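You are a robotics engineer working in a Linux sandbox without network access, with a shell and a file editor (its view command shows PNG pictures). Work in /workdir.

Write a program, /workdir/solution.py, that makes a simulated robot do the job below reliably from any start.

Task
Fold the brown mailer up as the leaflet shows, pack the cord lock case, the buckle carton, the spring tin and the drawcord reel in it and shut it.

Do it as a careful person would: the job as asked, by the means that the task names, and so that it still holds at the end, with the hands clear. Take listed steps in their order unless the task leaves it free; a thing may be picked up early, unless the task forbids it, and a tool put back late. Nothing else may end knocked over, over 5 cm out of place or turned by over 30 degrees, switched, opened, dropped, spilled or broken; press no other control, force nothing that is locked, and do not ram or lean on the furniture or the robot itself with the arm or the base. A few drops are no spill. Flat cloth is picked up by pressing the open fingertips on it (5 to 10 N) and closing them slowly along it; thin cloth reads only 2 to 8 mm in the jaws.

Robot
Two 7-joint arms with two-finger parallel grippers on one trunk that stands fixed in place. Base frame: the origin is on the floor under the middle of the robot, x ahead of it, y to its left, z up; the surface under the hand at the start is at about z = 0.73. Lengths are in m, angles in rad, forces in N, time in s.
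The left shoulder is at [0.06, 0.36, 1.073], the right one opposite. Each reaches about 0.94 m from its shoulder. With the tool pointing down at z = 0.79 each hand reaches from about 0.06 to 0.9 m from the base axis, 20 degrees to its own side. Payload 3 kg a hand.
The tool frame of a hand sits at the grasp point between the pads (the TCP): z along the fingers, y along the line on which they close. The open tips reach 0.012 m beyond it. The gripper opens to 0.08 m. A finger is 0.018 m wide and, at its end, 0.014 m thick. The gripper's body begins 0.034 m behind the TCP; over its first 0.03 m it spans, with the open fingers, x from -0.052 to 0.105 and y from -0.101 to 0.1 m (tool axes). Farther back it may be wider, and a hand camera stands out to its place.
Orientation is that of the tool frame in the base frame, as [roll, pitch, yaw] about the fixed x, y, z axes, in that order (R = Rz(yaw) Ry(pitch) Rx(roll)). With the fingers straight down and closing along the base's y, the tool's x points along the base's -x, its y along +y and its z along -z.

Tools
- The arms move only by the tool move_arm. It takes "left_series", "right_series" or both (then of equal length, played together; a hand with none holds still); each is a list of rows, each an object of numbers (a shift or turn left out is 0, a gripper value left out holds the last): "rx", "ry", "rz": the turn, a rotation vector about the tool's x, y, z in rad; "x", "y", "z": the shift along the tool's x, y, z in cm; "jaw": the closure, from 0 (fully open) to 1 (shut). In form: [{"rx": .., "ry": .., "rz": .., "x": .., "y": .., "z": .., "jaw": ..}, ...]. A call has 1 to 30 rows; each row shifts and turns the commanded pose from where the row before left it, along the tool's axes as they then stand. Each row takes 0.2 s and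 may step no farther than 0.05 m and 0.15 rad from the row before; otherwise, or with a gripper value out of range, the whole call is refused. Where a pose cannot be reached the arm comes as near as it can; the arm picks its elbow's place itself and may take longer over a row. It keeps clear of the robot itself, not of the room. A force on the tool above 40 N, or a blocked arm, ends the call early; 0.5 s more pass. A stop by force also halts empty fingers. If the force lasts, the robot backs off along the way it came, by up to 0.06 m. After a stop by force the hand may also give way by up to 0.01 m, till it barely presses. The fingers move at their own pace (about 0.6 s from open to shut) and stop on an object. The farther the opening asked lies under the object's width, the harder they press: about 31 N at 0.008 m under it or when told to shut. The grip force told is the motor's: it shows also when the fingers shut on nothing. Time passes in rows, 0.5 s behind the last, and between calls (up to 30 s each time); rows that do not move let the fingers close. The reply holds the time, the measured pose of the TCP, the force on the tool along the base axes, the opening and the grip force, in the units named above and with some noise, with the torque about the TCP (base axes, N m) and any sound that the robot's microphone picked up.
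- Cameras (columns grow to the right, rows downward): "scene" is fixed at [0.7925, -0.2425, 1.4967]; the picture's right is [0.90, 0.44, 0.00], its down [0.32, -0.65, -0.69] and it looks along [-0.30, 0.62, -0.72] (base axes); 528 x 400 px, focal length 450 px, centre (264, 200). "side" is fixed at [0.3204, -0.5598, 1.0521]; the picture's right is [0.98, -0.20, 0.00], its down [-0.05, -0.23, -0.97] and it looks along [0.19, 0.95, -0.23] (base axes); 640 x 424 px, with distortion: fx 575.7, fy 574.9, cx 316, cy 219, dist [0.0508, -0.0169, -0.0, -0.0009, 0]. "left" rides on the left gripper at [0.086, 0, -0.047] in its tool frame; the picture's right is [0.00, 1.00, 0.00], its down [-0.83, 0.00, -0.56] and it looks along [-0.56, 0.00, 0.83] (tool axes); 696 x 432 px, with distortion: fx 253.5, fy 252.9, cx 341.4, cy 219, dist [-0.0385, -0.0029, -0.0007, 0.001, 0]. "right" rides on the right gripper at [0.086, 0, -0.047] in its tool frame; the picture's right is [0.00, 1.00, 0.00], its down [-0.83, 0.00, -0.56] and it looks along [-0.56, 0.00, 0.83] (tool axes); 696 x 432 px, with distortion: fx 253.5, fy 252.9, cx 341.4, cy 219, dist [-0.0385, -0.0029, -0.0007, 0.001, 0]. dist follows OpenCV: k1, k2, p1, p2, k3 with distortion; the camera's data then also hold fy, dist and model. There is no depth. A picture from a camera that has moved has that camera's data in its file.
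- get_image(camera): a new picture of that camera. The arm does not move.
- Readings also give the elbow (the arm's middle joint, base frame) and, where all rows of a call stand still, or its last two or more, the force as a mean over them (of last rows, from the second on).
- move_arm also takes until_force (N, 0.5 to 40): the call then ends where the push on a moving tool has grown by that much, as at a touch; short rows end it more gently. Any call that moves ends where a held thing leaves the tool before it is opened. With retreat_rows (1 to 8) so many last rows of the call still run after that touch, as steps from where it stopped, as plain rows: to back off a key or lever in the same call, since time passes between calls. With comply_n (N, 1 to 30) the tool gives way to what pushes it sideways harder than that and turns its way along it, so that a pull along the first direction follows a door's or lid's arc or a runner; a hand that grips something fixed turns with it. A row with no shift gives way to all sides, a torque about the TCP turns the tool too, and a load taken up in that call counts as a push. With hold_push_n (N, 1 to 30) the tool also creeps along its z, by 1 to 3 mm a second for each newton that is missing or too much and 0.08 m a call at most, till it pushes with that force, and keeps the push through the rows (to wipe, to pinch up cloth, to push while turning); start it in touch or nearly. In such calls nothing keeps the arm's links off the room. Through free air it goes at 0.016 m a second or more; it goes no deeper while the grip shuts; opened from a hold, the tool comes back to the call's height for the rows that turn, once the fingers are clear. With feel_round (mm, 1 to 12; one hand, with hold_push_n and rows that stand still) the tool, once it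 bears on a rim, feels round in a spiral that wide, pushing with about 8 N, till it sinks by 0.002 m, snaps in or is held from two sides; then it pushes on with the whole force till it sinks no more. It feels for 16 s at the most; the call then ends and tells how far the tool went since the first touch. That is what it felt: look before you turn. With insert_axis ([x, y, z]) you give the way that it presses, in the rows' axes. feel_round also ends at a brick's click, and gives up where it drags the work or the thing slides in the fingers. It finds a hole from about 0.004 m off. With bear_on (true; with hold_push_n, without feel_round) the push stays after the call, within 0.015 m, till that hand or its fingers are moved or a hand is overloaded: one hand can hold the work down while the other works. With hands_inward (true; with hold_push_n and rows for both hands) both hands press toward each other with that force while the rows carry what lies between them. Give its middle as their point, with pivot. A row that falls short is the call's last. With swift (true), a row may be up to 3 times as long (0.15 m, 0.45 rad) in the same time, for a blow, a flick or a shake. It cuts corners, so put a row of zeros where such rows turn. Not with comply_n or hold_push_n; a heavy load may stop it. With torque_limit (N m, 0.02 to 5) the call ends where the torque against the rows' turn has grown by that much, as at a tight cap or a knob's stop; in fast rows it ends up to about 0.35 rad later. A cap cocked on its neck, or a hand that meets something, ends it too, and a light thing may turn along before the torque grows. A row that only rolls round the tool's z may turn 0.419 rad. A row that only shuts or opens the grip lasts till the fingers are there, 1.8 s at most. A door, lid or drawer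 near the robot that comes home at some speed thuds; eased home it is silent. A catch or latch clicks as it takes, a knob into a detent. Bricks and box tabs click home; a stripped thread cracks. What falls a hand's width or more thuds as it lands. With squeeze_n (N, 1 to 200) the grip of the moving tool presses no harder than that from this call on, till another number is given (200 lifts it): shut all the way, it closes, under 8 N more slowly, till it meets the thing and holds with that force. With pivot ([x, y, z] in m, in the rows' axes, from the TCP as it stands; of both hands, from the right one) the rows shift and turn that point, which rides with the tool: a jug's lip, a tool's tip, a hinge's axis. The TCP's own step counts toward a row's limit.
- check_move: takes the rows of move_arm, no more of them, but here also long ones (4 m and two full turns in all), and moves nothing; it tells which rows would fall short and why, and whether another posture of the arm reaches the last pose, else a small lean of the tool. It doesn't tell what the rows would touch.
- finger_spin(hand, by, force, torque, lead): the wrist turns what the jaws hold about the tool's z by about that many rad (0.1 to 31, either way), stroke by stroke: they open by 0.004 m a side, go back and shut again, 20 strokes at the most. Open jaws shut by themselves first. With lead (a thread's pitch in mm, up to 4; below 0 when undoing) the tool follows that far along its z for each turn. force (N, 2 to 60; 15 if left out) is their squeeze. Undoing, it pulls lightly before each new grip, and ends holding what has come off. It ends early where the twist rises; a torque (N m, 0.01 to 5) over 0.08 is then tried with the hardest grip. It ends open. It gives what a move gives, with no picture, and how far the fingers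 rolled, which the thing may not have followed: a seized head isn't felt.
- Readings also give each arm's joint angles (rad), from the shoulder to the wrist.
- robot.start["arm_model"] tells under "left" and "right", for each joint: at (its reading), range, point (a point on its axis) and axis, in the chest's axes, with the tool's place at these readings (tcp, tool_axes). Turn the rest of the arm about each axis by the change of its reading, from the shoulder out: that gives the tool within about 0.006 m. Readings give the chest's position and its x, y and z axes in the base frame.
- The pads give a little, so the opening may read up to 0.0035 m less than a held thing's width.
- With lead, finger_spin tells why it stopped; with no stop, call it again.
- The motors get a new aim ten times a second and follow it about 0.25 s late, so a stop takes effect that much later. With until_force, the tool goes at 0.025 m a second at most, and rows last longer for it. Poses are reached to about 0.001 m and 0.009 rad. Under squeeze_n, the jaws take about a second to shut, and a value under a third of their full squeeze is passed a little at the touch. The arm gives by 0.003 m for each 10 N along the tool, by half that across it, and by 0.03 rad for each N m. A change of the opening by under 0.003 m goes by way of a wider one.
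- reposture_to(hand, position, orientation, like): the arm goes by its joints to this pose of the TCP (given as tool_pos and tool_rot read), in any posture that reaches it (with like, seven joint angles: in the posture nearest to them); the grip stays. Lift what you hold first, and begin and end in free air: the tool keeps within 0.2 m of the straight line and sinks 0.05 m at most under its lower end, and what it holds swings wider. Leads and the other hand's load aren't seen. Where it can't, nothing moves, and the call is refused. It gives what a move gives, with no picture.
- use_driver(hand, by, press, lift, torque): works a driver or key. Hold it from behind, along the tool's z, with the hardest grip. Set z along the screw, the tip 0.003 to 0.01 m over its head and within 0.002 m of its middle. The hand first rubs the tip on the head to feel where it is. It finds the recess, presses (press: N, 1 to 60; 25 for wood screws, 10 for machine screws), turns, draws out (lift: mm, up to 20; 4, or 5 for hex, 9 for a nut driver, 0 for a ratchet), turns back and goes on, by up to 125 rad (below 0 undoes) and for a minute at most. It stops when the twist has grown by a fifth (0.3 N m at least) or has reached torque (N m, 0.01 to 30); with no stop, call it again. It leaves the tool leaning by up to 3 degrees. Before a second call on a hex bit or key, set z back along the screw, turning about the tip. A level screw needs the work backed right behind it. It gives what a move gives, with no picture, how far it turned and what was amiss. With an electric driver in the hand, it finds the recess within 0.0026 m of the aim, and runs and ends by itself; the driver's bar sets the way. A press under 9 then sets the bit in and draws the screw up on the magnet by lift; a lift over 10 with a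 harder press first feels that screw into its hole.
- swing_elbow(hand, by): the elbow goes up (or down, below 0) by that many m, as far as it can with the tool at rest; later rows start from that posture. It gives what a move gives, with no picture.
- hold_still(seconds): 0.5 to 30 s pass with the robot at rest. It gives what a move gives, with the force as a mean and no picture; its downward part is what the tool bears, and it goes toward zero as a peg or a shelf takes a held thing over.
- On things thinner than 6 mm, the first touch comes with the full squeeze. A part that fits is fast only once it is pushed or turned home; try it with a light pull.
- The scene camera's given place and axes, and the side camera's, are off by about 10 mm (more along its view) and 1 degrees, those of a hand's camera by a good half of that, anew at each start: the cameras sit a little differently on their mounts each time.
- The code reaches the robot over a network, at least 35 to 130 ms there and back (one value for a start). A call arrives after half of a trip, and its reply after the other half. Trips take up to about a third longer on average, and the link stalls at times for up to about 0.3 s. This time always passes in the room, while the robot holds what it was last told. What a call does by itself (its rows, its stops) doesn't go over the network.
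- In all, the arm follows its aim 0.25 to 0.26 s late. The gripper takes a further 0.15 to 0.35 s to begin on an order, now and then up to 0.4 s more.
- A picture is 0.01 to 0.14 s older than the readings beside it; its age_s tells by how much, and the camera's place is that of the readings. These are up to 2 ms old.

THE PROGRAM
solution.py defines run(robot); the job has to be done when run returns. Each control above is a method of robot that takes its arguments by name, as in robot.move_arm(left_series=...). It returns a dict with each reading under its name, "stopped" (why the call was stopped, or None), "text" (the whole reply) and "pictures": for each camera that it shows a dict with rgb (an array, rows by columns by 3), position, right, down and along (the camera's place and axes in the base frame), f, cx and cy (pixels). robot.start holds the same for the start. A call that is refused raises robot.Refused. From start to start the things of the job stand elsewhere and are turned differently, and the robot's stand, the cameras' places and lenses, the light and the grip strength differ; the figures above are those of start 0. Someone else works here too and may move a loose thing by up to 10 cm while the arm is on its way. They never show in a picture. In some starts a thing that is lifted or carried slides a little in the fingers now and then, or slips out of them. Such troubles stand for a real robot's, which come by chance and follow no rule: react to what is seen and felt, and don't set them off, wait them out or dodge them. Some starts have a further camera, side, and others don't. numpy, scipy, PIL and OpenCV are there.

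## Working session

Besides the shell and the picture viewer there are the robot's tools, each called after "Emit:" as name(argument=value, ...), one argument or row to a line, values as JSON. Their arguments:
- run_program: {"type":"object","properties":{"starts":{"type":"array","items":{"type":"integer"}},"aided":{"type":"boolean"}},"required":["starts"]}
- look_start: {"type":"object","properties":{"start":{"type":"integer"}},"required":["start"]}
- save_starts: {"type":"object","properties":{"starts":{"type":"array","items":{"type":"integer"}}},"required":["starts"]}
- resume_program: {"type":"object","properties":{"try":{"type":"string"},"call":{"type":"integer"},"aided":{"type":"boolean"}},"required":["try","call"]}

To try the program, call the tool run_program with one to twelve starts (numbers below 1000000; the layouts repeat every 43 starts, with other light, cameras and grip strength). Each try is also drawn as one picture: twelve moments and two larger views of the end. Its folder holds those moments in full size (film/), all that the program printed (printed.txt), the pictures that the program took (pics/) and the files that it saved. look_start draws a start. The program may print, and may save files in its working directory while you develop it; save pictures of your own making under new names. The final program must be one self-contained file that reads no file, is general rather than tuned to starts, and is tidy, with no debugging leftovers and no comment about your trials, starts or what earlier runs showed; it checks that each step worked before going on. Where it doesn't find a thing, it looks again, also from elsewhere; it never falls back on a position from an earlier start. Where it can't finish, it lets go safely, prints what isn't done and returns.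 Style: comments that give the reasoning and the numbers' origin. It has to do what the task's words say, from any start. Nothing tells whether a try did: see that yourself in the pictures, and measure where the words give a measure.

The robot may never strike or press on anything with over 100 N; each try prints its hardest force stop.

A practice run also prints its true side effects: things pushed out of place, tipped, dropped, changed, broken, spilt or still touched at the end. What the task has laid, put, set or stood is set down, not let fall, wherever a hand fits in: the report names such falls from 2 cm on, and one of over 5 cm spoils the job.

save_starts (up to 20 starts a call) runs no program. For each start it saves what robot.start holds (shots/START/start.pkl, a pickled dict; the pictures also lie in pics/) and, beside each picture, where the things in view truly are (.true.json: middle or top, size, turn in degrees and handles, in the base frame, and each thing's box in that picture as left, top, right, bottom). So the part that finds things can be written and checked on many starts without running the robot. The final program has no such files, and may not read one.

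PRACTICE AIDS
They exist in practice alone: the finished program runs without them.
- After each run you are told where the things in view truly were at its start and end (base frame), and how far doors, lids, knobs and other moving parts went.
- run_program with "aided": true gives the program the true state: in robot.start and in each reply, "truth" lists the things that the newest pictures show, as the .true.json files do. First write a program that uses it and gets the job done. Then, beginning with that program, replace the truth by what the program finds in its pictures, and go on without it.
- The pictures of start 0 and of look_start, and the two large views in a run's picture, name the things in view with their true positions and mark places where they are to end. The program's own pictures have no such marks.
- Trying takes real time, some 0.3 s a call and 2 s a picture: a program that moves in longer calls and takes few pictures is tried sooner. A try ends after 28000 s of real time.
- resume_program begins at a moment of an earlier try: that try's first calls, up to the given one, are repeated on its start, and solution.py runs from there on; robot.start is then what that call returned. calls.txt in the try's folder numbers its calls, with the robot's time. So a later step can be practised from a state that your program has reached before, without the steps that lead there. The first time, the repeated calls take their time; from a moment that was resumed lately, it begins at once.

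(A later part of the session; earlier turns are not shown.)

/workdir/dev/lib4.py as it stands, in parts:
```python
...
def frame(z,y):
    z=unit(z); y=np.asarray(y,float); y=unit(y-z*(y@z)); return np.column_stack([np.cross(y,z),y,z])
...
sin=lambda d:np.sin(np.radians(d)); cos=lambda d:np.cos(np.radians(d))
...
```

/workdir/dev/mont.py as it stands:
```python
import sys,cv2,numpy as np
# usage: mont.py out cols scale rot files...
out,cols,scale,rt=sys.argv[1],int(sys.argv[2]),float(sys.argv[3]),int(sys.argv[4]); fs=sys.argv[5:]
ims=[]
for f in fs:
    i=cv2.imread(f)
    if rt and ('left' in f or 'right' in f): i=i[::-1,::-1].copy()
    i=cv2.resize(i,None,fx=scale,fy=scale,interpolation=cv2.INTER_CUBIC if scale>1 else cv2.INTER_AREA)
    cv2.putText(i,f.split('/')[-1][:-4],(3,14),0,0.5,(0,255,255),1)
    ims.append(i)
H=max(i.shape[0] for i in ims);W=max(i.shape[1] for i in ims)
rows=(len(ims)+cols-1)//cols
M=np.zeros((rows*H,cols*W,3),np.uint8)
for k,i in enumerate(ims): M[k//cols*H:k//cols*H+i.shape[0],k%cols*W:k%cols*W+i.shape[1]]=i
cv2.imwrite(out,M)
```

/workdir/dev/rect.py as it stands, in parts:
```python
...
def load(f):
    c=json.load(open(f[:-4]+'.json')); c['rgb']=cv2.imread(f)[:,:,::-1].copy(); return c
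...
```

Emit:
resume_program(
  try="runs/040_start0",
  call=214,
  aided=true,
)

```text
start 0: the program ran to its end; ended at 512 s after 39 calls; force stops 1, the hardest at 45 N; side effects: none; picture: runs/042_start0/film.png
truly, at the start (base frame, m): brown mailer middle [0.448, 0.131, 0.731], turned -64.0 degrees; cord lock case middle [0.448, 0.426, 0.741], turned 75.0 degrees; brown mailer inside top [0.451, 0.133, 0.733], turned -64.0 degrees; buckle carton middle [0.6, 0.409, 0.74], turned -19.0 degrees; spring tin middle [0.742, 0.546, 0.74], turned 11.0 degrees; drawcord reel middle [0.36, 0.527, 0.74], turned 147.0 degrees; brown mailer right outer wall middle [0.501, 0.021, 0.731], turned to -0.0 degrees (shut 90.0, open 0.0); brown mailer right wall top middle [0.515, -0.008, 0.731], turned to 0.0 degrees (shut 90.0, open 0.0); brown mailer right front ear middle [0.422, -0.008, 0.731], turned to -0.0 degrees (shut 90.0, open 0.0); brown mailer right back ear middle [0.572, 0.065, 0.731], turned to 0.0 degrees (shut 90.0, open 0.0); brown mailer right inner wall middle [0.529, -0.037, 0.731], turned to 0.0 degrees (shut 90.0, open 0.0); brown mailer front wall middle [0.372, 0.095, 0.731], turned to 0.0 degrees (shut 90.0, open 0.0); brown mailer back wall middle [0.524, 0.168, 0.731], turned to -0.0 degrees (shut 90.0, open 0.0); brown mailer right lid wing middle [0.644, 0.112, 0.731], turned to 0.0 degrees (shut 90.0, open 0.0); brown mailer lid middle [0.598, 0.204, 0.731], turned to -0.0 degrees (shut 90.0, open 0.0); liner ring middle [0.475, -0.165, 0.75], turned -90.0 degrees
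truly, at the end (base frame, m): brown mailer middle [0.488, 0.125, 0.731], turned -91.0 degrees; cord lock case middle [0.514, 0.144, 0.744], turned 89.0 degrees; brown mailer inside top [0.492, 0.125, 0.733], turned -91.0 degrees; buckle carton middle [0.462, 0.081, 0.743], turned -91.0 degrees; spring tin middle [0.512, 0.081, 0.743], turned -26.0 degrees; drawcord reel middle [0.465, 0.158, 0.743], turned 101.0 degrees; brown mailer lid middle [0.493, 0.125, 0.787], turned to 96.5 degrees (shut 90.0, open 0.0); brown mailer left wall top middle [0.489, 0.215, 0.79], turned to 89.7 degrees (shut 90.0, open 0.0); brown mailer tuck flap middle [0.437, 0.126, 0.759], turned to 82.2 degrees (shut 90.0, open 0.0); brown mailer front wall middle [0.429, 0.126, 0.76], turned to 84.0 degrees (shut 90.0, open 0.0); brown mailer right wall top middle [0.486, 0.035, 0.79], turned to 86.2 degrees (shut 90.0, open 0.0); brown mailer left outer wall middle [0.489, 0.219, 0.761], turned to 89.5 degrees (shut 90.0, open 0.0); brown mailer left front ear middle [0.455, 0.216, 0.762], turned to 89.4 degrees (shut 90.0, open 0.0); brown mailer right lid wing middle [0.492, 0.045, 0.766], turned to 93.7 degrees (shut 90.0, open 0.0); brown mailer left inner wall middle [0.489, 0.212, 0.761], turned to 89.6 degrees (shut 90.0, open 0.0); brown mailer right front ear middle [0.452, 0.036, 0.762], turned to 89.4 degrees (shut 90.0, open 0.0)
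truly, parts that move: brown mailer right outer wall turns from 90 (shut) to 0 (open) degrees: -0 at the start, -0 to 90.4 on the way, 89.5 at the end; brown mailer right wall top turns from 90 (shut) to 0 (open) degrees: 0 at the start, 0 to 86.2 on the way, 86.2 at the end; brown mailer right front ear turns from 90 (shut) to 0 (open) degrees: -0 at the start, -0 to 90 on the way, 89.4 at the end; brown mailer right back ear turns from 90 (shut) to 0 (open) degrees: 0 at the start, 0 to 90 on the way, 89.5 at the end; brown mailer right inner wall turns from 90 (shut) to 0 (open) degrees: 0 at the start, 0 to 93.9 on the way, 93.2 at the end; brown mailer front wall turns from 90 (shut) to 0 (open) degrees: 0 at the start, 0 to 89.6 on the way, 84 at the end; brown mailer back wall turns from 90 (shut) to 0 (open) degrees: -0 at the start, -0 to 91.3 on the way, 91.3 at the end; brown mailer right lid wing turns from 90 (shut) to 0 (open) degrees: 0 at the start, -7.4 to 172 on the way, 93.7 at the end
 y-90 t0
[19] wing free r [142  42 116] e [ 0.9 -2.8  1. ] F [-0.3  0.8 -0.2] T [ 0 -2  0] w 49.7 | lbe=90 lfe=90 lI=90 lW=95 lO=90 lP=90 rbe=90 rW=94 rO=90 rP=86 M(-0,-4,1) y-91 t0
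[19] === stage 13 shut t=472 real 44
[21] lid 30 r [ 78 -10 118] e [ 0.2 -2.   0.5] F [-1.6 -0.7  1.9] T [-1  5 -2] w 0.0 | lbe=90 lfe=90 lI=90 lW=95 lO=90 lP=90 L=57 rI=93 rW=94 rP=86 M(-0,-4,1) y-91 t0
[22] lid free r [116  37 187] e [-1.1 -2.8  0.9] F [ 0.3 -0.1 -0.1] T [ 2 -1  0] w 0.0 | B=91 F=90 lbe=90 lfe=90 lI=90 lW=95 lO=90 lP=90 L=27 rW=94 M(-0,-4,1) y-91 t0
[22] plan right cost 0.7 gap 70 [ 0.8  0.3  0.1  1.9 -0.   1.  -0.7]
[26] roof r [ 19 -35 126] e [-0.6 -0.   1.1] F [-1.6 -2.1  3.3] T [-4  2 -3] w 43.8 | F=90 lbe=89 lfe=90 lI=90 lW=95 lO=90 lP=90 L=56 rW=94 T=69 M(-0,-4,1) y-91 t0
[27] roof r [ 20 -23 104] e [ 0.  -1.3  2.5] F [-0.1 -4.9  4.7] T [ 6  4 -2] w 48.3 | lbe=89 lfe=90 lI=90 lW=95 lO=90 lP=90 L=63 rW=94 rP=86 T=103 M(-0,-4,1) y-91 t0
[28] entered r [ 20 -28  82] e [-0.4 -1.   0.8] F [-1.2 -3.2  4.3] T [-5  2 -5] w 57.9 | F=89 lbe=89 lfe=90 lI=90 lW=95 lO=90 lP=90 L=78 rW=94 T=97 M(-0,-4,1) y-91 t0
[29] [20.   3.8 76.9] 57.04425597077455
[30] opened r [ 20 -33  82] e [0.4 3.3 3.9] F [1.8 5.8 6.6] T [ 13   1 -11] w 77.6 | F=84 lfe=89 lI=90 lW=95 lO=90 lP=90 L=73 rW=94 rP=86 T=90 M(-0,-5,1) y-91 t0
[31] STOP stopped in row 6 (right hand): the force on the tool passed its limit at 45 N (the reading
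[31] stop l [-101  -13   72] e [0. 0. 0.] F [-0.3 -0.1  0.3] T [-3  0 -3] w 49.8 | F=84 lfe=89 lI=90 lW=95 lO=90 lP=90 L=74 rW=94 rP=86 T=91 M(-0,-5,1) y-91 t0
[31] stop r [ 20 -34  81] e [0. 0. 0.] F [-1.9 -0.8  3.6] T [-14   2  -5] w 78.4 | F=84 lfe=89 lI=90 lW=95 lO=90 lP=90 L=74 rW=94 rP=86 T=91 M(-0,-5,1) y-91 t0
[33] shut r [ 19 -40  59] e [-0.5  0.3  2.1] F [ 1.6 -1.   5. ] T [19 -2 -9] w 75.7 | F=84 lfe=89 lI=90 lW=95 lO=90 lP=90 L=97 rfe=89 rW=94 T=82 M(-0,-5,1) y-91 t0
[34]  r [ 19 -40  59] e [-0.6  0.3  2.1] F [ 1.4 -1.   5.6] T [ 18   0 -10] w 75.7 | F=84 lfe=89 lI=90 lW=95 lO=90 lP=90 L=97 rfe=89 rW=94 T=82 M(-0,-5,1) y-91 t0
[35] off r [ 20 -41 117] e [-0.3 -0.2 -0.1] F [ 0.6  0.2 -0.5] T [3 1 3] w 75.7 | F=84 lfe=89 lI=90 lW=95 lO=90 lP=90 L=96 rW=94 rP=86 T=82 M(-0,-5,1) y-91 t0
[36] off l [-150  -18  120] e [ 0.8 -0.9 -1.5] F [ 0.1 -0.3 -0.3] T [ 2 -2 -1] w 50.0 | F=84 lfe=89 lI=90 lO=90 lP=90 L=96 rfe=89 rW=94 rP=86 T=82 M(-0,-5,1) y-91 t0
[39] === end t=512 real 100 F=84 lfe=89 lI=90 lO=90 lP=90 L=96 rfe=89 rW=94 rP=86 T=82 M(-0,-5,1) y-91 t0
```

```bash
cd /workdir; cut -c1-220 runs/042_start0/printed.txt | head -16; tail -42 runs/042_start0/calls.txt | paste - - - - ; python3 dev/mont.py /tmp/m.png 2 1 0 $(ls runs/042_start0/pics/*.png | tail -3)
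```

```text
[0] === stage 12 wings t=440 real 0
[3] wing 50 l [-126   54  117] e [-2.6  1.8  2.5] F [-4.2  0.1  1. ] T [-2 -2 -9] w 24.9 | lbe=90 lW=37 lO=90 lP=89 rbe=90 rfe=90 rI=94 rW=-7 rO=90 rP=86 M(-1,-2,3) y-89 t1
[4] wing 90 l [-98  51 115] e [-0.4  2.2  0.6] F [-1.8  1.  -0.6] T [-1 -1 -6] w 39.6 | lbe=90 lW=88 lP=89 L=3 rbe=90 rfe=90 rI=94 rW=-7 rO=90 rP=86 M(-1,-3,3) y-89 t1
[5] wing 135 l [-74  46 116] e [0.1 0.4 1.2] F [-1.  -0.9  0.1] T [ 1  1 -3] w 28.0 | lbe=90 lW=134 lP=89 L=-3 rbe=90 rfe=90 rI=93 rW=-7 rO=90 rP=86 M(-1,-2,2) y-89 t1
[6] wing 160 l [-72  54 115] e [-0.5  1.2  0.7] F [-0.8 -0.3  2.2] T [-3 -4 -4] w 10.0 | lbe=90 lW=164 lP=89 L=-1 rbe=90 rfe=90 rI=93 rW=-7 rO=90 rP=86 M(-1,-2,1) y-89 t0
[7] wing shut l [-72  55 116] e [-0.1  1.1  1.2] F [-2.8 -0.6  0.1] T [-8  5 -7] w 5.8 | lbe=90 lW=172 lP=89 L=1 rbe=90 rfe=90 rI=93 rW=-7 rO=90 rP=86 M(-1,-2,2) y-89 t0
[8] wing free l [-137   47  115] e [4.3 2.4 0.9] F [ 0.4  0.2 -0.5] T [2 1 6] w 50.0 | lbe=90 lW=95 lO=90 lP=89 rbe=90 rfe=90 rI=93 rW=-7 rO=90 rP=86 M(-1,-2,1) y-89 t0
[11] ledge l [-100  -14   72] e [1.1 2.5 5.6] F [ 0.2 -1.4 12.1] T [-12 -10  -3] w 50.1 | lbe=90 lfe=90 lI=90 lO=90 lP=89 rbe=90 rfe=90 rI=93 rO=90 rP=86 M(-1,-2,1) y-89 t0
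[14] wing 50 r [125  50 115] e [ 2.2 -2.   0.6] F [ 2.8  0.2 -0.4] T [-1  3  8] w 25.5 | lbe=90 lfe=90 lI=90 lW=95 lO=90 lP=89 rbe=90 rW=38 rO=90 rP=86 M(-0,-3,3) y-90 t1
[15] wing 90 r [ 99  47 115] e [ 1.7 -1.9  0.3] F [1.6 0.9 0.2] T [-2  2  3] w 40.1 | lbe=90 lfe=90 lI=90 lW=95 lO=90 lP=90 rbe=90 rW=83 rO=90 rP=86 M(-0,-3,3) y-90 t1
[16] wing 135 r [ 76  44 114] e [ 1.9 -1.8 -0.2] F [ 1.5 -1.2 -0.9] T [4 2 3] w 28.2 | lbe=90 lfe=90 lI=90 lW=95 lO=90 lP=90 L=-1 rbe=90 rW=131 rP=86 M(-0,-3,3) y-90 t1
[17] wing 160 r [ 73  51 115] e [ 1.3 -2.1  0.2] F [ 1.4 -1.4  0.1] T [0 4 2] w 10.4 | lbe=90 lfe=90 lI=90 lW=95 lO=90 lP=90 L=-2 rbe=90 rW=162 rP=86 M(-0,-3,2) y-90 t0
[18] wing shut r [ 73  52 115] e [ 1.5 -2.3  0.3] F [ 1.5  0.2 -0.3] T [-5  3 12] w 5.7 | lbe=90 lfe=90 lI=90 lW=95 lO=90 lP=90 L=-1 rbe=90 rW=172 rP=86 M(-1,-3,2) y-90 t0
[19] wing free r [142  42 116] e [ 0.9 -2.8  1. ] F [-0.3  0.8 -0.2] T [ 0 -2  0] w 49.7 | lbe=90 lfe=90 lI=90 lW=95 lO=90 lP=90 rbe=90 rW=94 rO=90 rP=86 M(-0,-4,1) y-91 t0
[19] === stage 13 shut t=472 real 44
[21] lid 30 r [ 78 -10 118] e [ 0.2 -2.   0.5] F [-1.6 -0.7  1.9] T [-1  5 -2] w 0.0 | lbe=90 lfe=90 lI=90 lW=95 lO=90 lP=90 L=57 rI=93 rW=94 rP=86 M(-0,-4,1) y-91 t0
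212 438.6 s move_arm	213 439.8 s move_arm	214 440.3 s move_arm	215 442.7 s move_arm
216 444.2 s move_arm	217 446.6 s move_arm	218 448.2 s move_arm	219 449.8 s move_arm
220 451.3 s move_arm	221 453.2 s move_arm	222 454.8 s move_arm	223 455.8 s move_arm
224 457.1 s move_arm	225 458.3 s move_arm	226 460.1 s move_arm	227 460.9 s move_arm
228 463.8 s move_arm	229 465.3 s move_arm	230 467.4 s move_arm	231 469.2 s move_arm
232 470.4 s move_arm	233 472.1 s move_arm	234 473.5 s move_arm	235 476.9 s move_arm
236 478.7 s move_arm	237 479.7 s move_arm	238 484.7 s reposture_to	239 486.2 s move_arm
240 489.6 s move_arm	241 492.1 s move_arm	242 494.7 s move_arm	243 494.8 s get_image
244 496.6 s move_arm	245 498.3 s move_arm	246 499.3 s move_arm	247 501.5 s move_arm
248 504.0 s hold_still	249 505.1 s move_arm	250 506.3 s move_arm	251 506.4 s get_image
252 512.0 s hold_still	253 512.0 s get_image		
```

View /tmp/m.png

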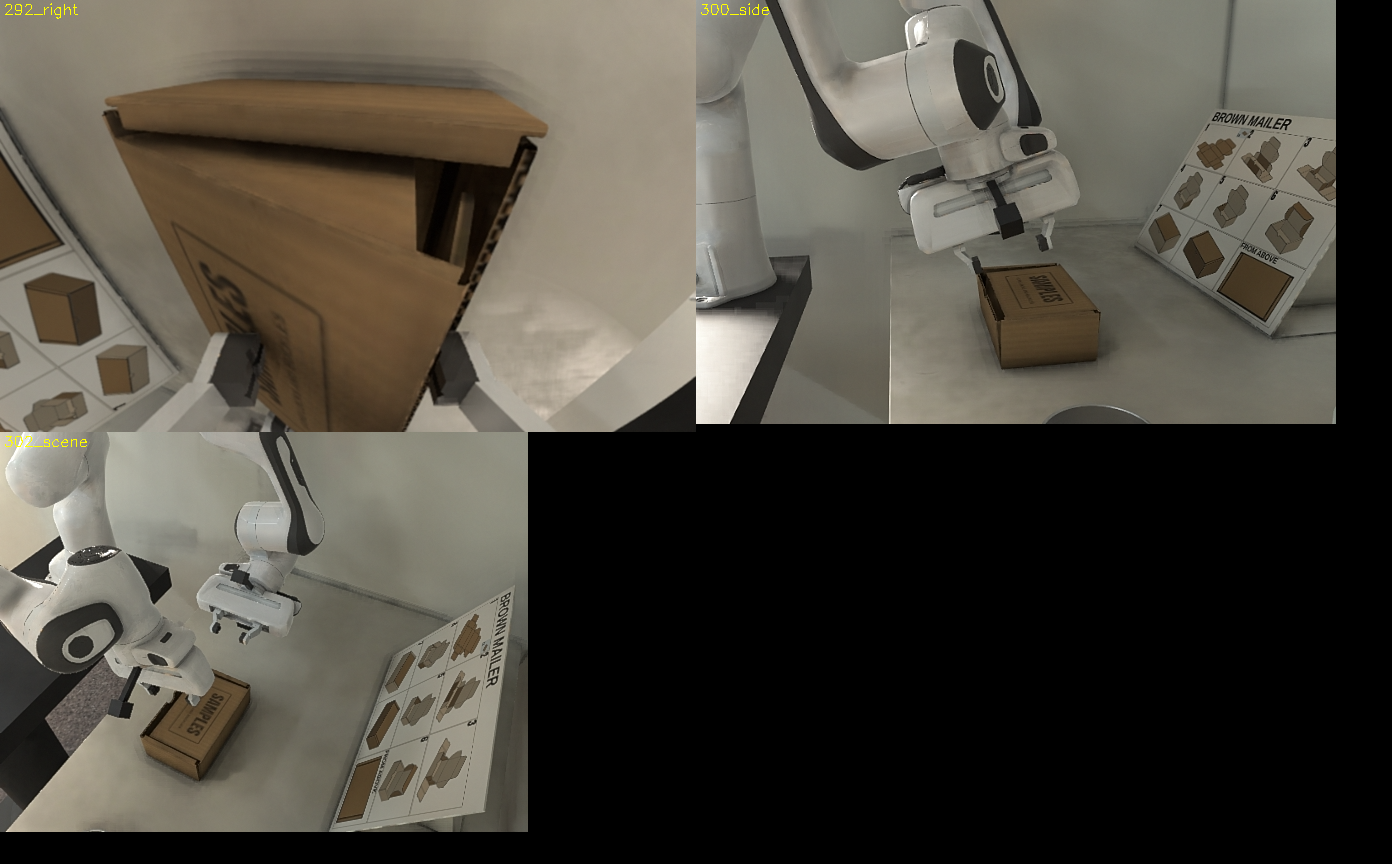

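```bash
cd /workdir; cat dev/lay.py; python3 dev/lay.py | head -50; python3 - <<'E'
import json,glob,collections
S=collections.defaultdict(set)
for f in glob.glob('/workdir/shots/*/pics/*.true.json'):
    d=json.load(open(f)); d=d['things'] if isinstance(d,dict) else d
    for t in d:
        if 'size' in t and 'wall' not in t['name']: S[t['name']].add((tuple(round(x,3) for x in t['size']),round((t.get('centre') or t.get('top') or [0,0,0])[2],3)))
for k,v in S.items(): print(k,len(v),sorted(v)[:4])
E
python3 dev/mont.py /tmp/m.png 6 0.5 0 $(for i in $(seq 0 23); do echo shots/$i/pics/000_scene.png; done)
```

```text
import json,glob,numpy as np,pickle
for s in range(43):
    T={}
    for f in glob.glob(f'shots/{s}/pics/*.true.json'):
        t=json.load(open(f)); t=t['things'] if isinstance(t,dict) else t
        for x in t: T[x['name']]=x
    m=T.get('brown mailer')
    o=f"{s:2d} M({m['centre'][0]:.2f},{m['centre'][1]:.2f}) {m['yaw']:5.0f} "
    for n,k in (('cord lock case','C'),('buckle carton','B'),('spring tin','S'),('drawcord reel','D')):
        x=T.get(n); o+=f" {k}({x['centre'][0]:.2f},{x['centre'][1]:.2f})" if x else f' {k}(  ?  )'
    print(o)
 0 M(0.45,0.13)   -64  C(0.45,0.43) B(0.60,0.41) S(0.74,0.55) D(0.36,0.53)
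 1 M(0.41,0.12)   -76  C(0.71,0.52) B(0.65,0.33) S(0.52,0.34) D(0.43,0.52)
 2 M(0.51,0.03)  -126  C(0.66,0.27) B(0.69,0.41) S(0.70,0.49) D(0.48,0.32)
 3 M(0.57,0.22)   127  C(0.57,0.44) B(0.43,0.49) S(0.71,0.41) D(0.67,0.57)
 4 M(0.50,0.12)  -157  C(0.67,0.33) B(0.43,0.28) S(0.73,0.41) D(0.59,0.37)
 5 M(0.42,0.11)   -68  C(0.62,0.38) B(0.57,0.49) S(0.39,0.37) D(0.53,0.36)
 6 M(0.45,0.23)  -178  C(0.60,0.42) B(0.49,0.55) S(0.41,0.43) D(0.32,0.47)
 7 M(0.45,0.14)  -129  C(0.52,0.56) B(0.38,0.38) S(0.37,0.57) D(0.48,0.47)
 8 M(0.42,0.18)  -114  C(0.70,0.32) B(0.60,0.39) S(0.56,0.49) D(0.64,0.51)
 9 M(0.50,0.14)   -46  C(0.69,0.45) B(0.58,0.53) S(0.53,0.44) D(0.45,0.44)
10 M(0.39,0.12)   -79  C(0.58,0.46) B(0.49,0.36) S(0.63,0.31) D(0.43,0.46)
11 M(0.59,0.10)   160  C(0.59,0.34) B(0.47,0.39) S(0.76,0.38) D(0.44,0.28)
12 M(0.37,0.16)   -92  C(0.71,0.54) B(0.38,0.54) S(0.48,0.48) D(0.62,0.36)
13 M(0.48,0.07)   -59  C(0.65,0.37) B(0.77,0.37) S(0.51,0.35) D(0.46,0.42)
14 M(0.45,0.04)  -105  C(0.59,0.37) B(0.60,0.24) S(0.69,0.25) D(0.46,0.47)
15 M(0.56,0.17)    37  C(0.47,0.50) B(0.61,0.51) S(0.60,0.43) D(0.83,0.43)
16 M(0.46,0.11)   151  C(0.51,0.41) B(0.69,0.28) S(0.52,0.32) D(0.60,0.36)
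17 M(0.53,0.08)   -78  C(0.43,0.37) B(0.79,0.43) S(0.58,0.37) D(0.64,0.31)
18 M(0.33,0.07)   -91  C(0.64,0.24) B(0.49,0.30) S(0.60,0.52) D(0.39,0.36)
19 M(0.56,0.14)  -144  C(0.47,0.30) B(0.48,0.43) S(0.51,0.57) D(0.78,0.52)
20 M(0.46,0.17)  -118  C(0.43,0.44) B(0.59,0.53) S(0.34,0.36) D(0.51,0.45)
21 M(0.50,0.20)  -149  C(0.69,0.49) B(0.59,0.51) S(0.56,0.43) D(0.38,0.47)
22 M(0.48,0.08)  -106  C(0.63,0.32) B(0.76,0.28) S(0.46,0.35) D(0.64,0.40)
23 M(0.49,0.13)   -97  C(0.79,0.45) B(0.54,0.47) S(0.62,0.31) D(0.69,0.42)
24 M(0.43,0.02)  -117  C(0.61,0.20) B(0.64,0.39) S(0.52,0.33) D(0.55,0.40)
25 M(0.58,0.19)  -145  C(0.60,0.43) B(0.49,0.44) S(0.67,0.53) D(0.42,0.45)
26 M(0.43,0.15)   -72  C(0.45,0.43) B(0.72,0.43) S(0.61,0.42) D(0.69,0.35)
27 M(0.46,0.13)  -147  C(0.58,0.41) B(0.70,0.43) S(0.44,0.53) D(0.46,0.34)
28 M(0.50,0.13)   -98  C(0.81,0.36) B(0.70,0.34) S(0.66,0.42) D(0.61,0.29)
29 M(0.57,0.08)  -153  C(0.70,0.36) B(0.58,0.42) S(0.50,0.29) D(0.41,0.26)
30 M(0.46,0.08)   -53  C(0.48,0.47) B(0.68,0.45) S(0.46,0.33) D(0.59,0.46)
31 M(0.48,0.17)  -109  C(0.57,0.46) B(0.44,0.40) S(0.84,0.49) D(0.68,0.46)
32 M(0.49,0.03)   -87  C(0.50,0.36) B(0.63,0.46) S(0.72,0.37) D(0.64,0.33)
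33 M(0.57,0.13)   -99  C(0.45,0.46) B(0.74,0.52) S(0.60,0.58) D(0.56,0.42)
34 M(0.55,0.15)   -81  C(0.71,0.41) B(0.83,0.50) S(0.46,0.41) D(0.63,0.50)
35 M(0.53,0.05)  -159  C(0.50,0.23) B(0.57,0.25) S(0.68,0.38) D(0.66,0.48)
36 M(0.59,0.10)  -178  C(0.74,0.36) B(0.55,0.34) S(0.67,0.28) D(0.65,0.43)
37 M(0.55,0.13)   -69  C(0.60,0.53) B(0.70,0.50) S(0.60,0.40) D(0.47,0.51)
38 M(0.54,0.15)   162  C(0.53,0.42) B(0.52,0.51) S(0.64,0.42) D(0.63,0.30)
39 M(0.43,0.14)   -32  C(0.36,0.39) B(0.52,0.58) S(0.61,0.48) D(0.49,0.46)
40 M(0.44,0.08)   142  C(0.63,0.28) B(0.45,0.33) S(0.66,0.40) D(0.73,0.39)
41 M(0.46,0.12)   144  C(0.53,0.40) B(0.67,0.38) S(0.63,0.51) D(0.37,0.34)
42 M(0.49,0.06)  -160  C(0.63,0.28) B(0.33,0.33) S(0.34,0.25) D(0.58,0.50)
brown mailer 1 [((0.186, 0.111, 0.003), 0.731)]
cord lock case 1 [((0.064, 0.044, 0.022), 0.741)]
brown mailer inside 1 [((0.142, 0.084), 0.733)]
buckle carton 1 [((0.062, 0.04, 0.021), 0.74)]
spring tin 1 [((0.041, 0.041, 0.02), 0.74)]
drawcord reel 1 [((0.042, 0.042, 0.021), 0.74)]
liner ring 1 [((0.1, 0.1, 0.04), 0.75)]
mailer leaflet 1 [((0.42, 0.193, 0.265), 0.863)]
```

View /tmp/m.png

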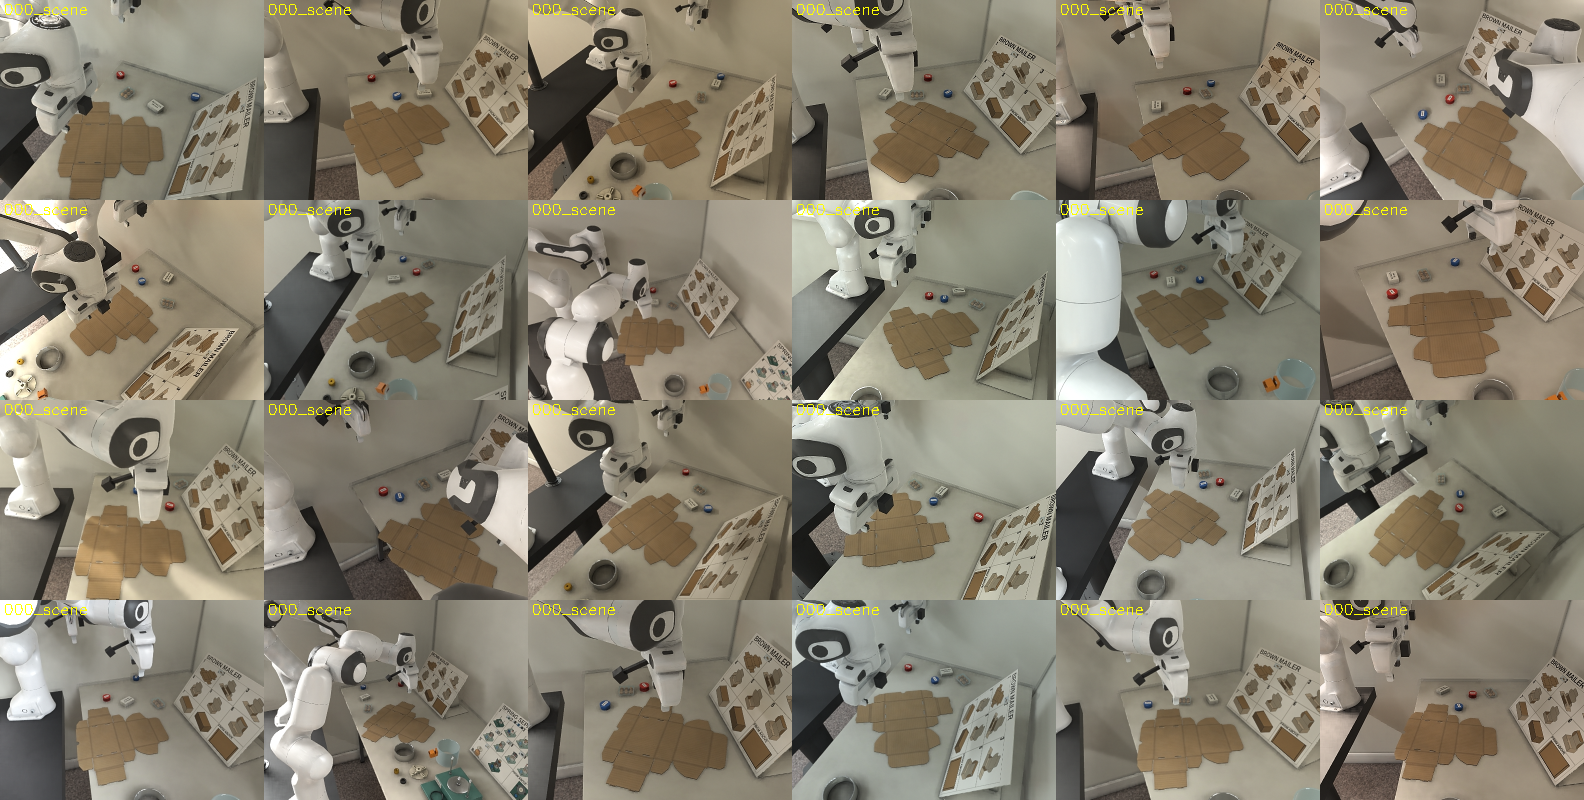

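```bash
cd /workdir; python3 dev/mont.py /tmp/m.png 4 0.55 0 $(for i in 0 3 6 12 13 15 17 23 36 40; do echo shots/$i/pics/000_left.png shots/$i/pics/000_right.png; done); python3 - <<'E'
import pickle,numpy as np
np.set_printoptions(precision=3,suppress=True,linewidth=200)
for s in range(0,43,3):
    st=pickle.load(open(f'shots/{s}/start.pkl','rb'))
    print(s,st['left_tool_pos'],st['left_tool_rot'],st['right_tool_pos'],st['right_tool_rot'],st['chest position'],[(k,v['rgb'].shape[:2],round(v['f']),v.get('dist')) for k,v in st['pictures'].items() if k in('left',)])
print({k:v for k,v in st['pictures']['left'].items() if k!='rgb'}); print(st.keys())
E
```

```text
0 [0.393, 0.5448, 1.0617] [-3.142, 0.0, -3.142] [0.4822, 0.0525, 1.001] [3.141, 0.0, 3.141] [-0.0001, -0.0002, 1.073] [('left', (432, 696), 254, array([-0.038, -0.003, -0.001,  0.001,  0.   ]))]
3 [0.3471, 0.3964, 1.0332] [3.142, 0.0, -3.142] [0.4077, 0.048, 1.0579] [-3.142, 0.0, -3.141] [0.0001, -0.0, 1.073] [('left', (432, 696), 254, array([-0.038, -0.003, -0.001,  0.001,  0.   ]))]
6 [0.3154, 0.4626, 1.0726] [3.141, 0.0, -3.141] [0.5091, 0.0944, 0.9931] [3.141, 0.0, 3.141] [0.0, 0.0, 1.0729] [('left', (432, 696), 254, array([-0.038, -0.003, -0.001,  0.001,  0.   ]))]
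9 [0.3854, 0.4799, 1.0725] [3.141, 0.0, -3.141] [0.4776, 0.0839, 1.0639] [-3.141, 0.0, -3.141] [-0.0, -0.0, 1.0731] [('left', (432, 696), 254, array([-0.038, -0.003, -0.001,  0.001,  0.   ]))]
12 [0.377, 0.4424, 1.0073] [-3.141, 0.0, 3.141] [0.4826, 0.0495, 1.004] [3.141, 0.0, 3.141] [-0.0001, -0.0, 1.073] [('left', (432, 696), 254, array([-0.038, -0.003, -0.001,  0.001,  0.   ]))]
15 [0.3208, 0.4647, 1.0725] [-3.142, 0.0, 3.141] [0.6065, 0.0408, 1.0499] [3.142, 0.0, -3.141] [0.0, 0.0001, 1.073] [('left', (432, 696), 254, array([-0.038, -0.003, -0.001,  0.001,  0.   ]))]
18 [0.2756, 0.3994, 1.0716] [-3.142, 0.0, -3.141] [0.4788, 0.0772, 1.0531] [3.141, 0.0, 3.141] [0.0001, -0.0001, 1.073] [('left', (432, 696), 254, array([-0.038, -0.003, -0.001,  0.001,  0.   ]))]
21 [0.4172, 0.4847, 0.9849] [-3.141, 0.0, -3.142] [0.4828, 0.0469, 0.9875] [-3.141, 0.0, -3.141] [-0.0, 0.0, 1.0728] [('left', (432, 696), 254, array([-0.038, -0.003, -0.001,  0.001,  0.   ]))]
24 [0.4053, 0.3862, 1.007] [3.141, 0.0, -3.141] [0.5669, 0.0136, 1.0042] [3.141, 0.0, 3.142] [0.0001, -0.0, 1.0728] [('left', (432, 696), 254, array([-0.038, -0.003, -0.001,  0.001,  0.   ]))]
27 [0.3567, 0.4314, 1.0725] [3.141, 0.0, 3.141] [0.6083, 0.0142, 0.9693] [-3.141, 0.0, -3.141] [0.0002, 0.0002, 1.073] [('left', (432, 696), 254, array([-0.038, -0.003, -0.001,  0.001,  0.   ]))]
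30 [0.3676, 0.4497, 1.0724] [-3.142, 0.0, -3.141] [0.4783, 0.0799, 0.9784] [-3.141, 0.001, -3.142] [-0.0, -0.0001, 1.0729] [('left', (432, 696), 254, array([-0.038, -0.003, -0.001,  0.001,  0.   ]))]
33 [0.4199, 0.5271, 0.9814] [-3.142, 0.0, 3.141] [0.409, 0.0372, 1.0476] [3.141, 0.0, -3.142] [-0.0, 0.0002, 1.0731] [('left', (432, 696), 254, array([-0.038, -0.003, -0.001,  0.001,  0.   ]))]
36 [0.3679, 0.422, 1.0187] [3.141, 0.0, 3.141] [0.4841, 0.0314, 0.9923] [-3.142, 0.0, 3.142] [0.0, 0.0, 1.073] [('left', (432, 696), 254, array([-0.038, -0.003, -0.001,  0.001,  0.   ]))]
39 [0.388, 0.4828, 1.0296] [3.141, 0.0, -3.141] [0.4806, 0.0673, 1.0079] [3.141, 0.0, 3.141] [0.0001, 0.0, 1.073] [('left', (432, 696), 254, array([-0.038, -0.003, -0.001,  0.001,  0.   ]))]
42 [0.3415, 0.4434, 1.0725] [-3.141, 0.0, 3.141] [0.6116, -0.0279, 0.973] [-3.141, 0.0, 3.141] [0.0001, -0.0, 1.0731] [('left', (432, 696), 254, array([-0.038, -0.003, -0.001,  0.001,  0.   ]))]
{'position': array([0.255, 0.443, 1.12 ]), 'right': array([0.   , 1.   , 0.001]), 'down': array([ 0.827, -0.001,  0.562]), 'along': array([ 0.562,  0.001, -0.827]), 'f': 253.5, 'cx': 341.4, 'cy': 219.0, 'fy': 252.9, 'dist': array([-0.038, -0.003, -0.001,  0.001,  0.   ]), 'model': 'radial', 'age_s': 0.023}
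dict_keys(['stopped', 'text', 'clock', 'left_tool_pos', 'left_tool_rot', 'left_ft_force', 'left_ft_torque', 'left_width', 'left_finger_force', 'left_joint angles', 'left_elbow', 'right_tool_pos', 'right_tool_rot', 'right_ft_force', 'right_ft_torque', 'right_width', 'right_finger_force', 'right_joint angles', 'right_elbow', 'chest position', 'chest axes', 'pictures', 'arm_model'])
```

View /tmp/m.png

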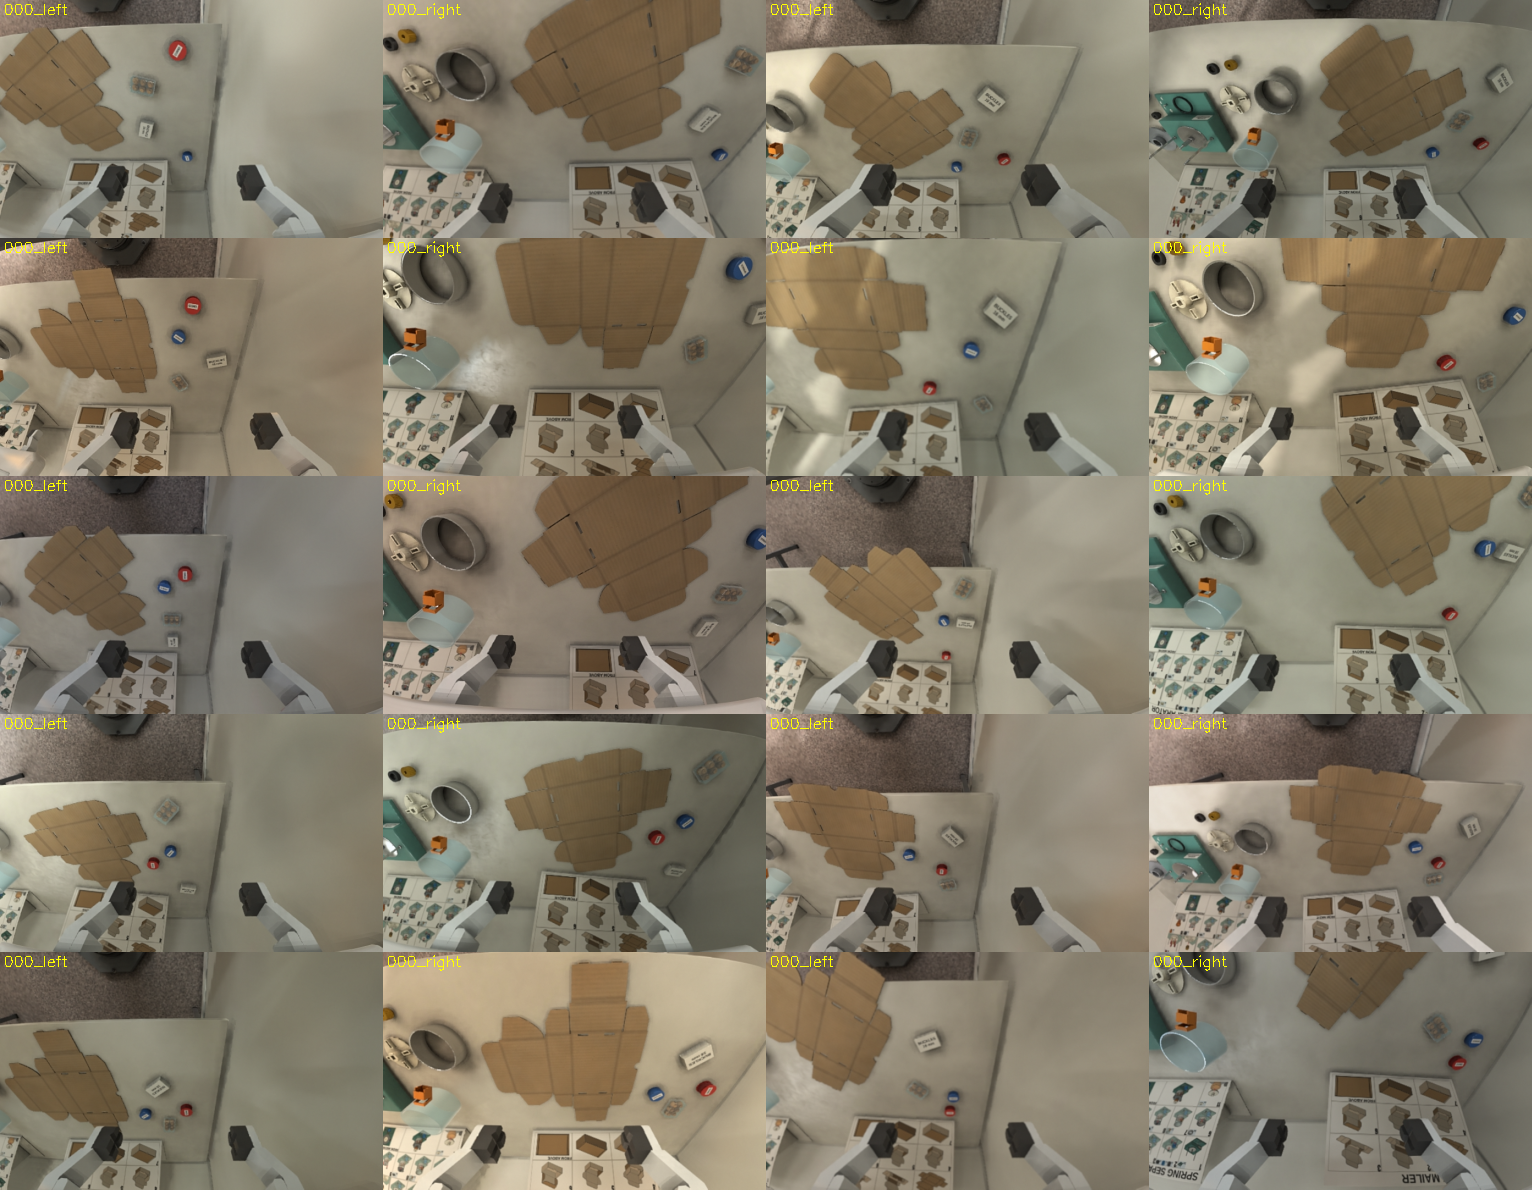

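```bash
mkdir -p /workdir/src; cd /workdir; python3 - <<'E'
import pickle,json,numpy as np,cv2
np.set_printoptions(precision=2,suppress=True,linewidth=200)
def proj(c,P):
    q=(P-c['position'])@np.array([c['right'],c['down'],c['along']]).T
    K=np.array([[c['f'],0,c['cx']],[0,c['fy'],c['cy']],[0,0,1]])
    return cv2.projectPoints(q,np.zeros(3),np.zeros(3),K,np.array(c['dist']))[0][:,0]
out=[]
for s in range(43):
    st=pickle.load(open(f'shots/{s}/start.pkl','rb'))
    T={}
    for cam in('left','right','scene'):
        t=json.load(open(f'shots/{s}/pics/000_{cam}.true.json')); t=t['things'] if isinstance(t,dict) else t
        T.update({x['name']:x for x in t})
    m=T['brown mailer']; a=np.radians(m['yaw']); Q=np.array([[np.cos(a),-np.sin(a),0],[np.sin(a),np.cos(a),0],[0,0,1]])
    P=np.array([(x,y,0) for x in np.linspace(-.06,.06,12) for y in np.linspace(-.09,.25,20)])@Q.T+m['centre']
    for cam in('left','right'):
        c=st['pictures'][cam]; im=cv2.GaussianBlur(c['rgb'].astype(np.float32),(0,0),1)+4; L=np.log(im)
        yb=(L[...,0]+L[...,1])/2-L[...,2]; rg=L[...,0]-L[...,1]
        uv=proj(c,P).round().astype(int); ok=(uv[:,0]>0)&(uv[:,0]<696)&(uv[:,1]>0)&(uv[:,1]<300); uv=uv[ok]
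        if len(uv)<20: continue
        y0=np.percentile(yb,35); r0=np.median(rg[yb<y0+0.05])
        out.append([s,y0,r0,*np.percentile(yb[uv[:,1],uv[:,0]]-y0,[10,50,90]),*np.percentile(rg[uv[:,1],uv[:,0]]-r0,[10,50,90])])
out=np.array(out); print(np.percentile(out,[0,10,50,90,100],axis=0)); print(T['brown mailer'])
E
```

```text
[[ 0.   -0.07 -0.14  0.25  0.27  0.29  0.14  0.15  0.16]
 [ 4.    0.09  0.01  0.27  0.29  0.3   0.14  0.15  0.16]
 [21.    0.14  0.04  0.28  0.3   0.31  0.15  0.16  0.17]
 [38.    0.21  0.08  0.3   0.32  0.33  0.16  0.17  0.17]
 [42.    0.25  0.11  0.33  0.35  0.36  0.18  0.18  0.19]]
{'name': 'brown mailer', 'centre': [0.49, 0.055, 0.731], 'size': [0.186, 0.111, 0.003], 'yaw': -160.0, 'tilt': 0, 'foot_top_z': [0.73, 0.733], 'box': [175, 186, 287, 269]}
```

```bash
cd /workdir/src; cat > a_geo.py <<'E'
import re

import cv2
import numpy as np
from scipy.spatial.transform import Rotation

# ---------------------------------------------------------------- geometry
# Lengths are in mm and angles in degrees; only the robot's calls use m and rad.
# A pose is (position, rotation matrix); a waypoint may add the jaws' opening.

X, Y, Z = np.eye(3)
TABLE = 730.0


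class Trouble(Exception):
    """A step's check failed; the step is let go of and tried again."""


def vec(*parts):
    return np.array(parts, float)


def sin(angle):
    return np.sin(np.radians(angle))


def cos(angle):
    return np.cos(np.radians(angle))


def wrap(angle):
    return (angle + 180) % 360 - 180


def unit(v):
    return np.asarray(v, float) / np.linalg.norm(v)


def rot(axis, angle):
    x, y, z = unit(axis)
    k = np.array([[0, -z, y], [z, 0, -x], [-y, x, 0]])
    return np.eye(3) + sin(angle) * k + (1 - cos(angle)) * k @ k


def axes(along, closing):
    """Tool axes from the way the fingers point and the line on which they close."""
    z = unit(along)
    y = unit(closing - z * (closing @ z))
    return np.column_stack([np.cross(y, z), y, z])


def down(camera):
    """Fingers straight down, with the hand's camera on the given side."""
    return axes(-Z, np.cross(-Z, camera))


def lean(toward, angle):
    """Tips the top of the hand toward a level direction."""
    return rot(np.cross(Z, toward), angle)


def upright(R):
    """R, turned the shortest way till the fingers point down."""
    axis = np.cross(R[:, 2], -Z)
    size = np.linalg.norm(axis)
    return R if size < 1e-6 else rot(axis, np.degrees(np.arctan2(size, -R[2, 2]))) @ R


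def between(a, b, step, turn, least=1):
    """Evenly spaced poses after a, up to b, at most step mm and turn rad apart."""
    (p, R), (q, Q) = a[:2], b[:2]
    spin = Rotation.from_matrix(R.T @ Q).as_rotvec()
    n = max(least, int(np.ceil(max(np.linalg.norm(q - p) / step, np.linalg.norm(spin) / turn) - 1e-6)))
    return [(p + (q - p) * i / n, R @ Rotation.from_rotvec(spin * i / n).as_matrix()) for i in range(1, n + 1)]


def moved(waypoint, x=0, y=0, z=0):
    return (waypoint[0] + vec(x, y, z), *waypoint[1:])


def on_side(side, way):
    """Waypoints written for the mailer's right side (+1), mirrored for its left (-1)."""
    S = np.diag([side, 1.0, 1.0])
    return [(S @ w[0], S @ w[1] @ np.diag([1.0, side, 1.0]), *w[2:]) for w in way]


def touching(point, R, spot, opening=None):
    """The waypoint at which the hand's own `spot` (tool axes) lies at `point`."""
    return point - R @ vec(*spot), R, opening


# ---------------------------------------------------------------- the mailer
# Mailer frame: origin under the middle of the base, x along the base's long side,
# y toward the lid. The outline was measured in pictures of the flat blank; the card
# is 3 mm thick and its creases lie in its middle plane.

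HALF_CARD = 1.5


def both_halves(half):
    return half + [(-x, y) for x, y in reversed(half)]


def panel_table():
    """name: (panel it hangs on, way out from its crease, crease's distance, flat outline)."""
    panels = {
        'base': (None, None, None, both_halves([(93.4, -55.5), (93.4, 55.5)])),
        'front': ('base', -Y, 55.5, both_halves([(0, -102), (8, -105), (11, -113), (90, -113), (90, -55.5)])),
        'back': ('base', Y, 55.5, both_halves([(90, 55.5), (90, 113.5)])),
        'lid': ('back', Y, 113.5, both_halves([(82, 113.5), (82, 221.1)])),
        'tuck': ('lid', Y, 221.1, both_halves([(78, 221.1), (78, 255), (73, 267), (61, 272)])),
    }
    ear = [(90, 57.5), (140, 57.5), (140, 95), (117, 111), (90, 111)]
    for name, s in (('left', -1), ('right', 1)):
        for part, parent, crease, outline in (
                ('front ear', 'front', 90, [(x, -y) for x, y in ear]),
                ('back ear', 'back', 90, ear),
                ('outer wall', 'base', 93.4, [(93.4, -55.5), (151.3, -55.5), (151.3, 55.5), (93.4, 55.5)]),
                ('wall top', name + ' outer wall', 151.3, [(151.3, -53), (158.1, -53), (158.1, 53), (151.3, 53)]),
                ('inner wall', name + ' wall top', 158.1, [(158.1, -53), (213, -53), (213, -40), (215.5, -38),
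                                                          (215.5, -19), (213, -17), (213, 17), (215.5, 19),
                                                          (215.5, 38), (213, 40), (213, 53), (158.1, 53)]),
                ('wing', 'lid', 82, [(82, 116), (105, 128), (120, 146), (131, 165), (131, 196), (110, 209), (82, 215)])):
            panels[f'{name} {part}'] = (parent, s * X, crease, [(s * x, y) for x, y in outline])
    return panels


PANELS = panel_table()


def placed(state):
    """Each panel's rotation and shift from the flat blank to the base frame.

    A state holds the mailer's 'x', 'y' and 'yaw', and the angle of each crease that is bent.
    """
    frames = {}
    for name, (parent, out, crease, _) in PANELS.items():
        if parent is None:
            frames[name] = rot(Z, state['yaw']), vec(state['x'], state['y'], TABLE)
            continue
        R, t = frames[parent]
        if state.get(name):
            bend, hinge = rot(np.cross(out, Z), state[name]), crease * out + HALF_CARD * Z
            R, t = R @ bend, t + R @ (hinge - bend @ hinge)
        frames[name] = R, t
    return frames


def panel_points(spacing=None):
    """Each panel's corners, or points along its edges, on both faces of the card."""
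    points = {}
    for name, (*_, outline) in PANELS.items():
        a = np.array(outline, float)
        if spacing:
            edges = zip(a, np.roll(a, -1, 0))
            a = np.array([p + (q - p) * (i + 0.5) / n for p, q in edges
                          for n in [int(np.linalg.norm(q - p) / spacing)] for i in range(n)])
        points[name] = np.vstack([np.c_[a, np.full(len(a), z)] for z in (0, 2 * HALF_CARD)])
    return points


def in_room(points, state):
    """Points given for each panel, as one array in the base frame."""
    return np.vstack([points[name] @ R.T + t for name, (R, t) in placed(state).items()])
E
cat > /workdir/dev/data.py <<'E'
import pickle,json,numpy as np
def load(s):
    st=pickle.load(open(f'/workdir/shots/{s}/start.pkl','rb')); T={}
    for cam in st['pictures']:
        t=json.load(open(f'/workdir/shots/{s}/pics/000_{cam}.true.json')); t=t['things'] if isinstance(t,dict) else t
        T.update({x['name']:x for x in t})
    m=T['brown mailer']
    return st,T,dict(x=m['centre'][0]*1000,y=m['centre'][1]*1000,yaw=m['yaw'])
def saved(png):
    from PIL import Image
    c=json.load(open(png[:-4]+'.json')); c={k:np.array(v) if isinstance(v,list) else v for k,v in c.items()}; c['rgb']=np.array(Image.open(png).convert('RGB')); return c
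E
cat /workdir/runs/042_start0/pics/292_right.json | head -c 700; cd /workdir; python3 - <<'E'
import sys; sys.path.insert(0,'dev')
from data import *; import cv2
ims=[]
for f in ['shots/6/pics/000_left.png','shots/12/pics/000_right.png','shots/23/pics/000_right.png','runs/041_start0/pics/283_right.png','runs/040_start0/pics/240_left.png','shots/15/pics/000_left.png']:
    c=saved(f); im=cv2.GaussianBlur(c['rgb'].astype(np.float32),(0,0),0.8)+4; L=np.log(im)
    yb=(L[...,0]+L[...,1])/2-L[...,2]; rg=L[...,0]-L[...,1]
    y0=np.percentile(yb,35); r0=np.median(rg[yb<y0+0.05])
    m=np.clip((yb-y0-0.05)/0.2,0,1)*(rg-r0<0.42)
    ims.append(np.hstack([c['rgb'][...,::-1],np.dstack([m*255]*3).astype(np.uint8)]))
im=np.vstack([np.hstack(ims[i:i+2]) for i in(0,2,4)]); cv2.imwrite('/tmp/m.png',cv2.resize(im,None,fx=.6,fy=.6,interpolation=cv2.INTER_AREA))
E
```

```text
{"position": [0.4527, 0.0189, 0.8577], "right": [-0.9609, -0.0036, -0.2769], "down": [-0.1593, 0.8254, 0.5417], "along": [0.2265, 0.5647, -0.7936], "f": 253.5, "cx": 341.4, "cy": 219.0, "fy": 252.9, "dist": [-0.0385, -0.0029, -0.0007, 0.001, 0], "model": "radial", "age_s": 0.023}
```

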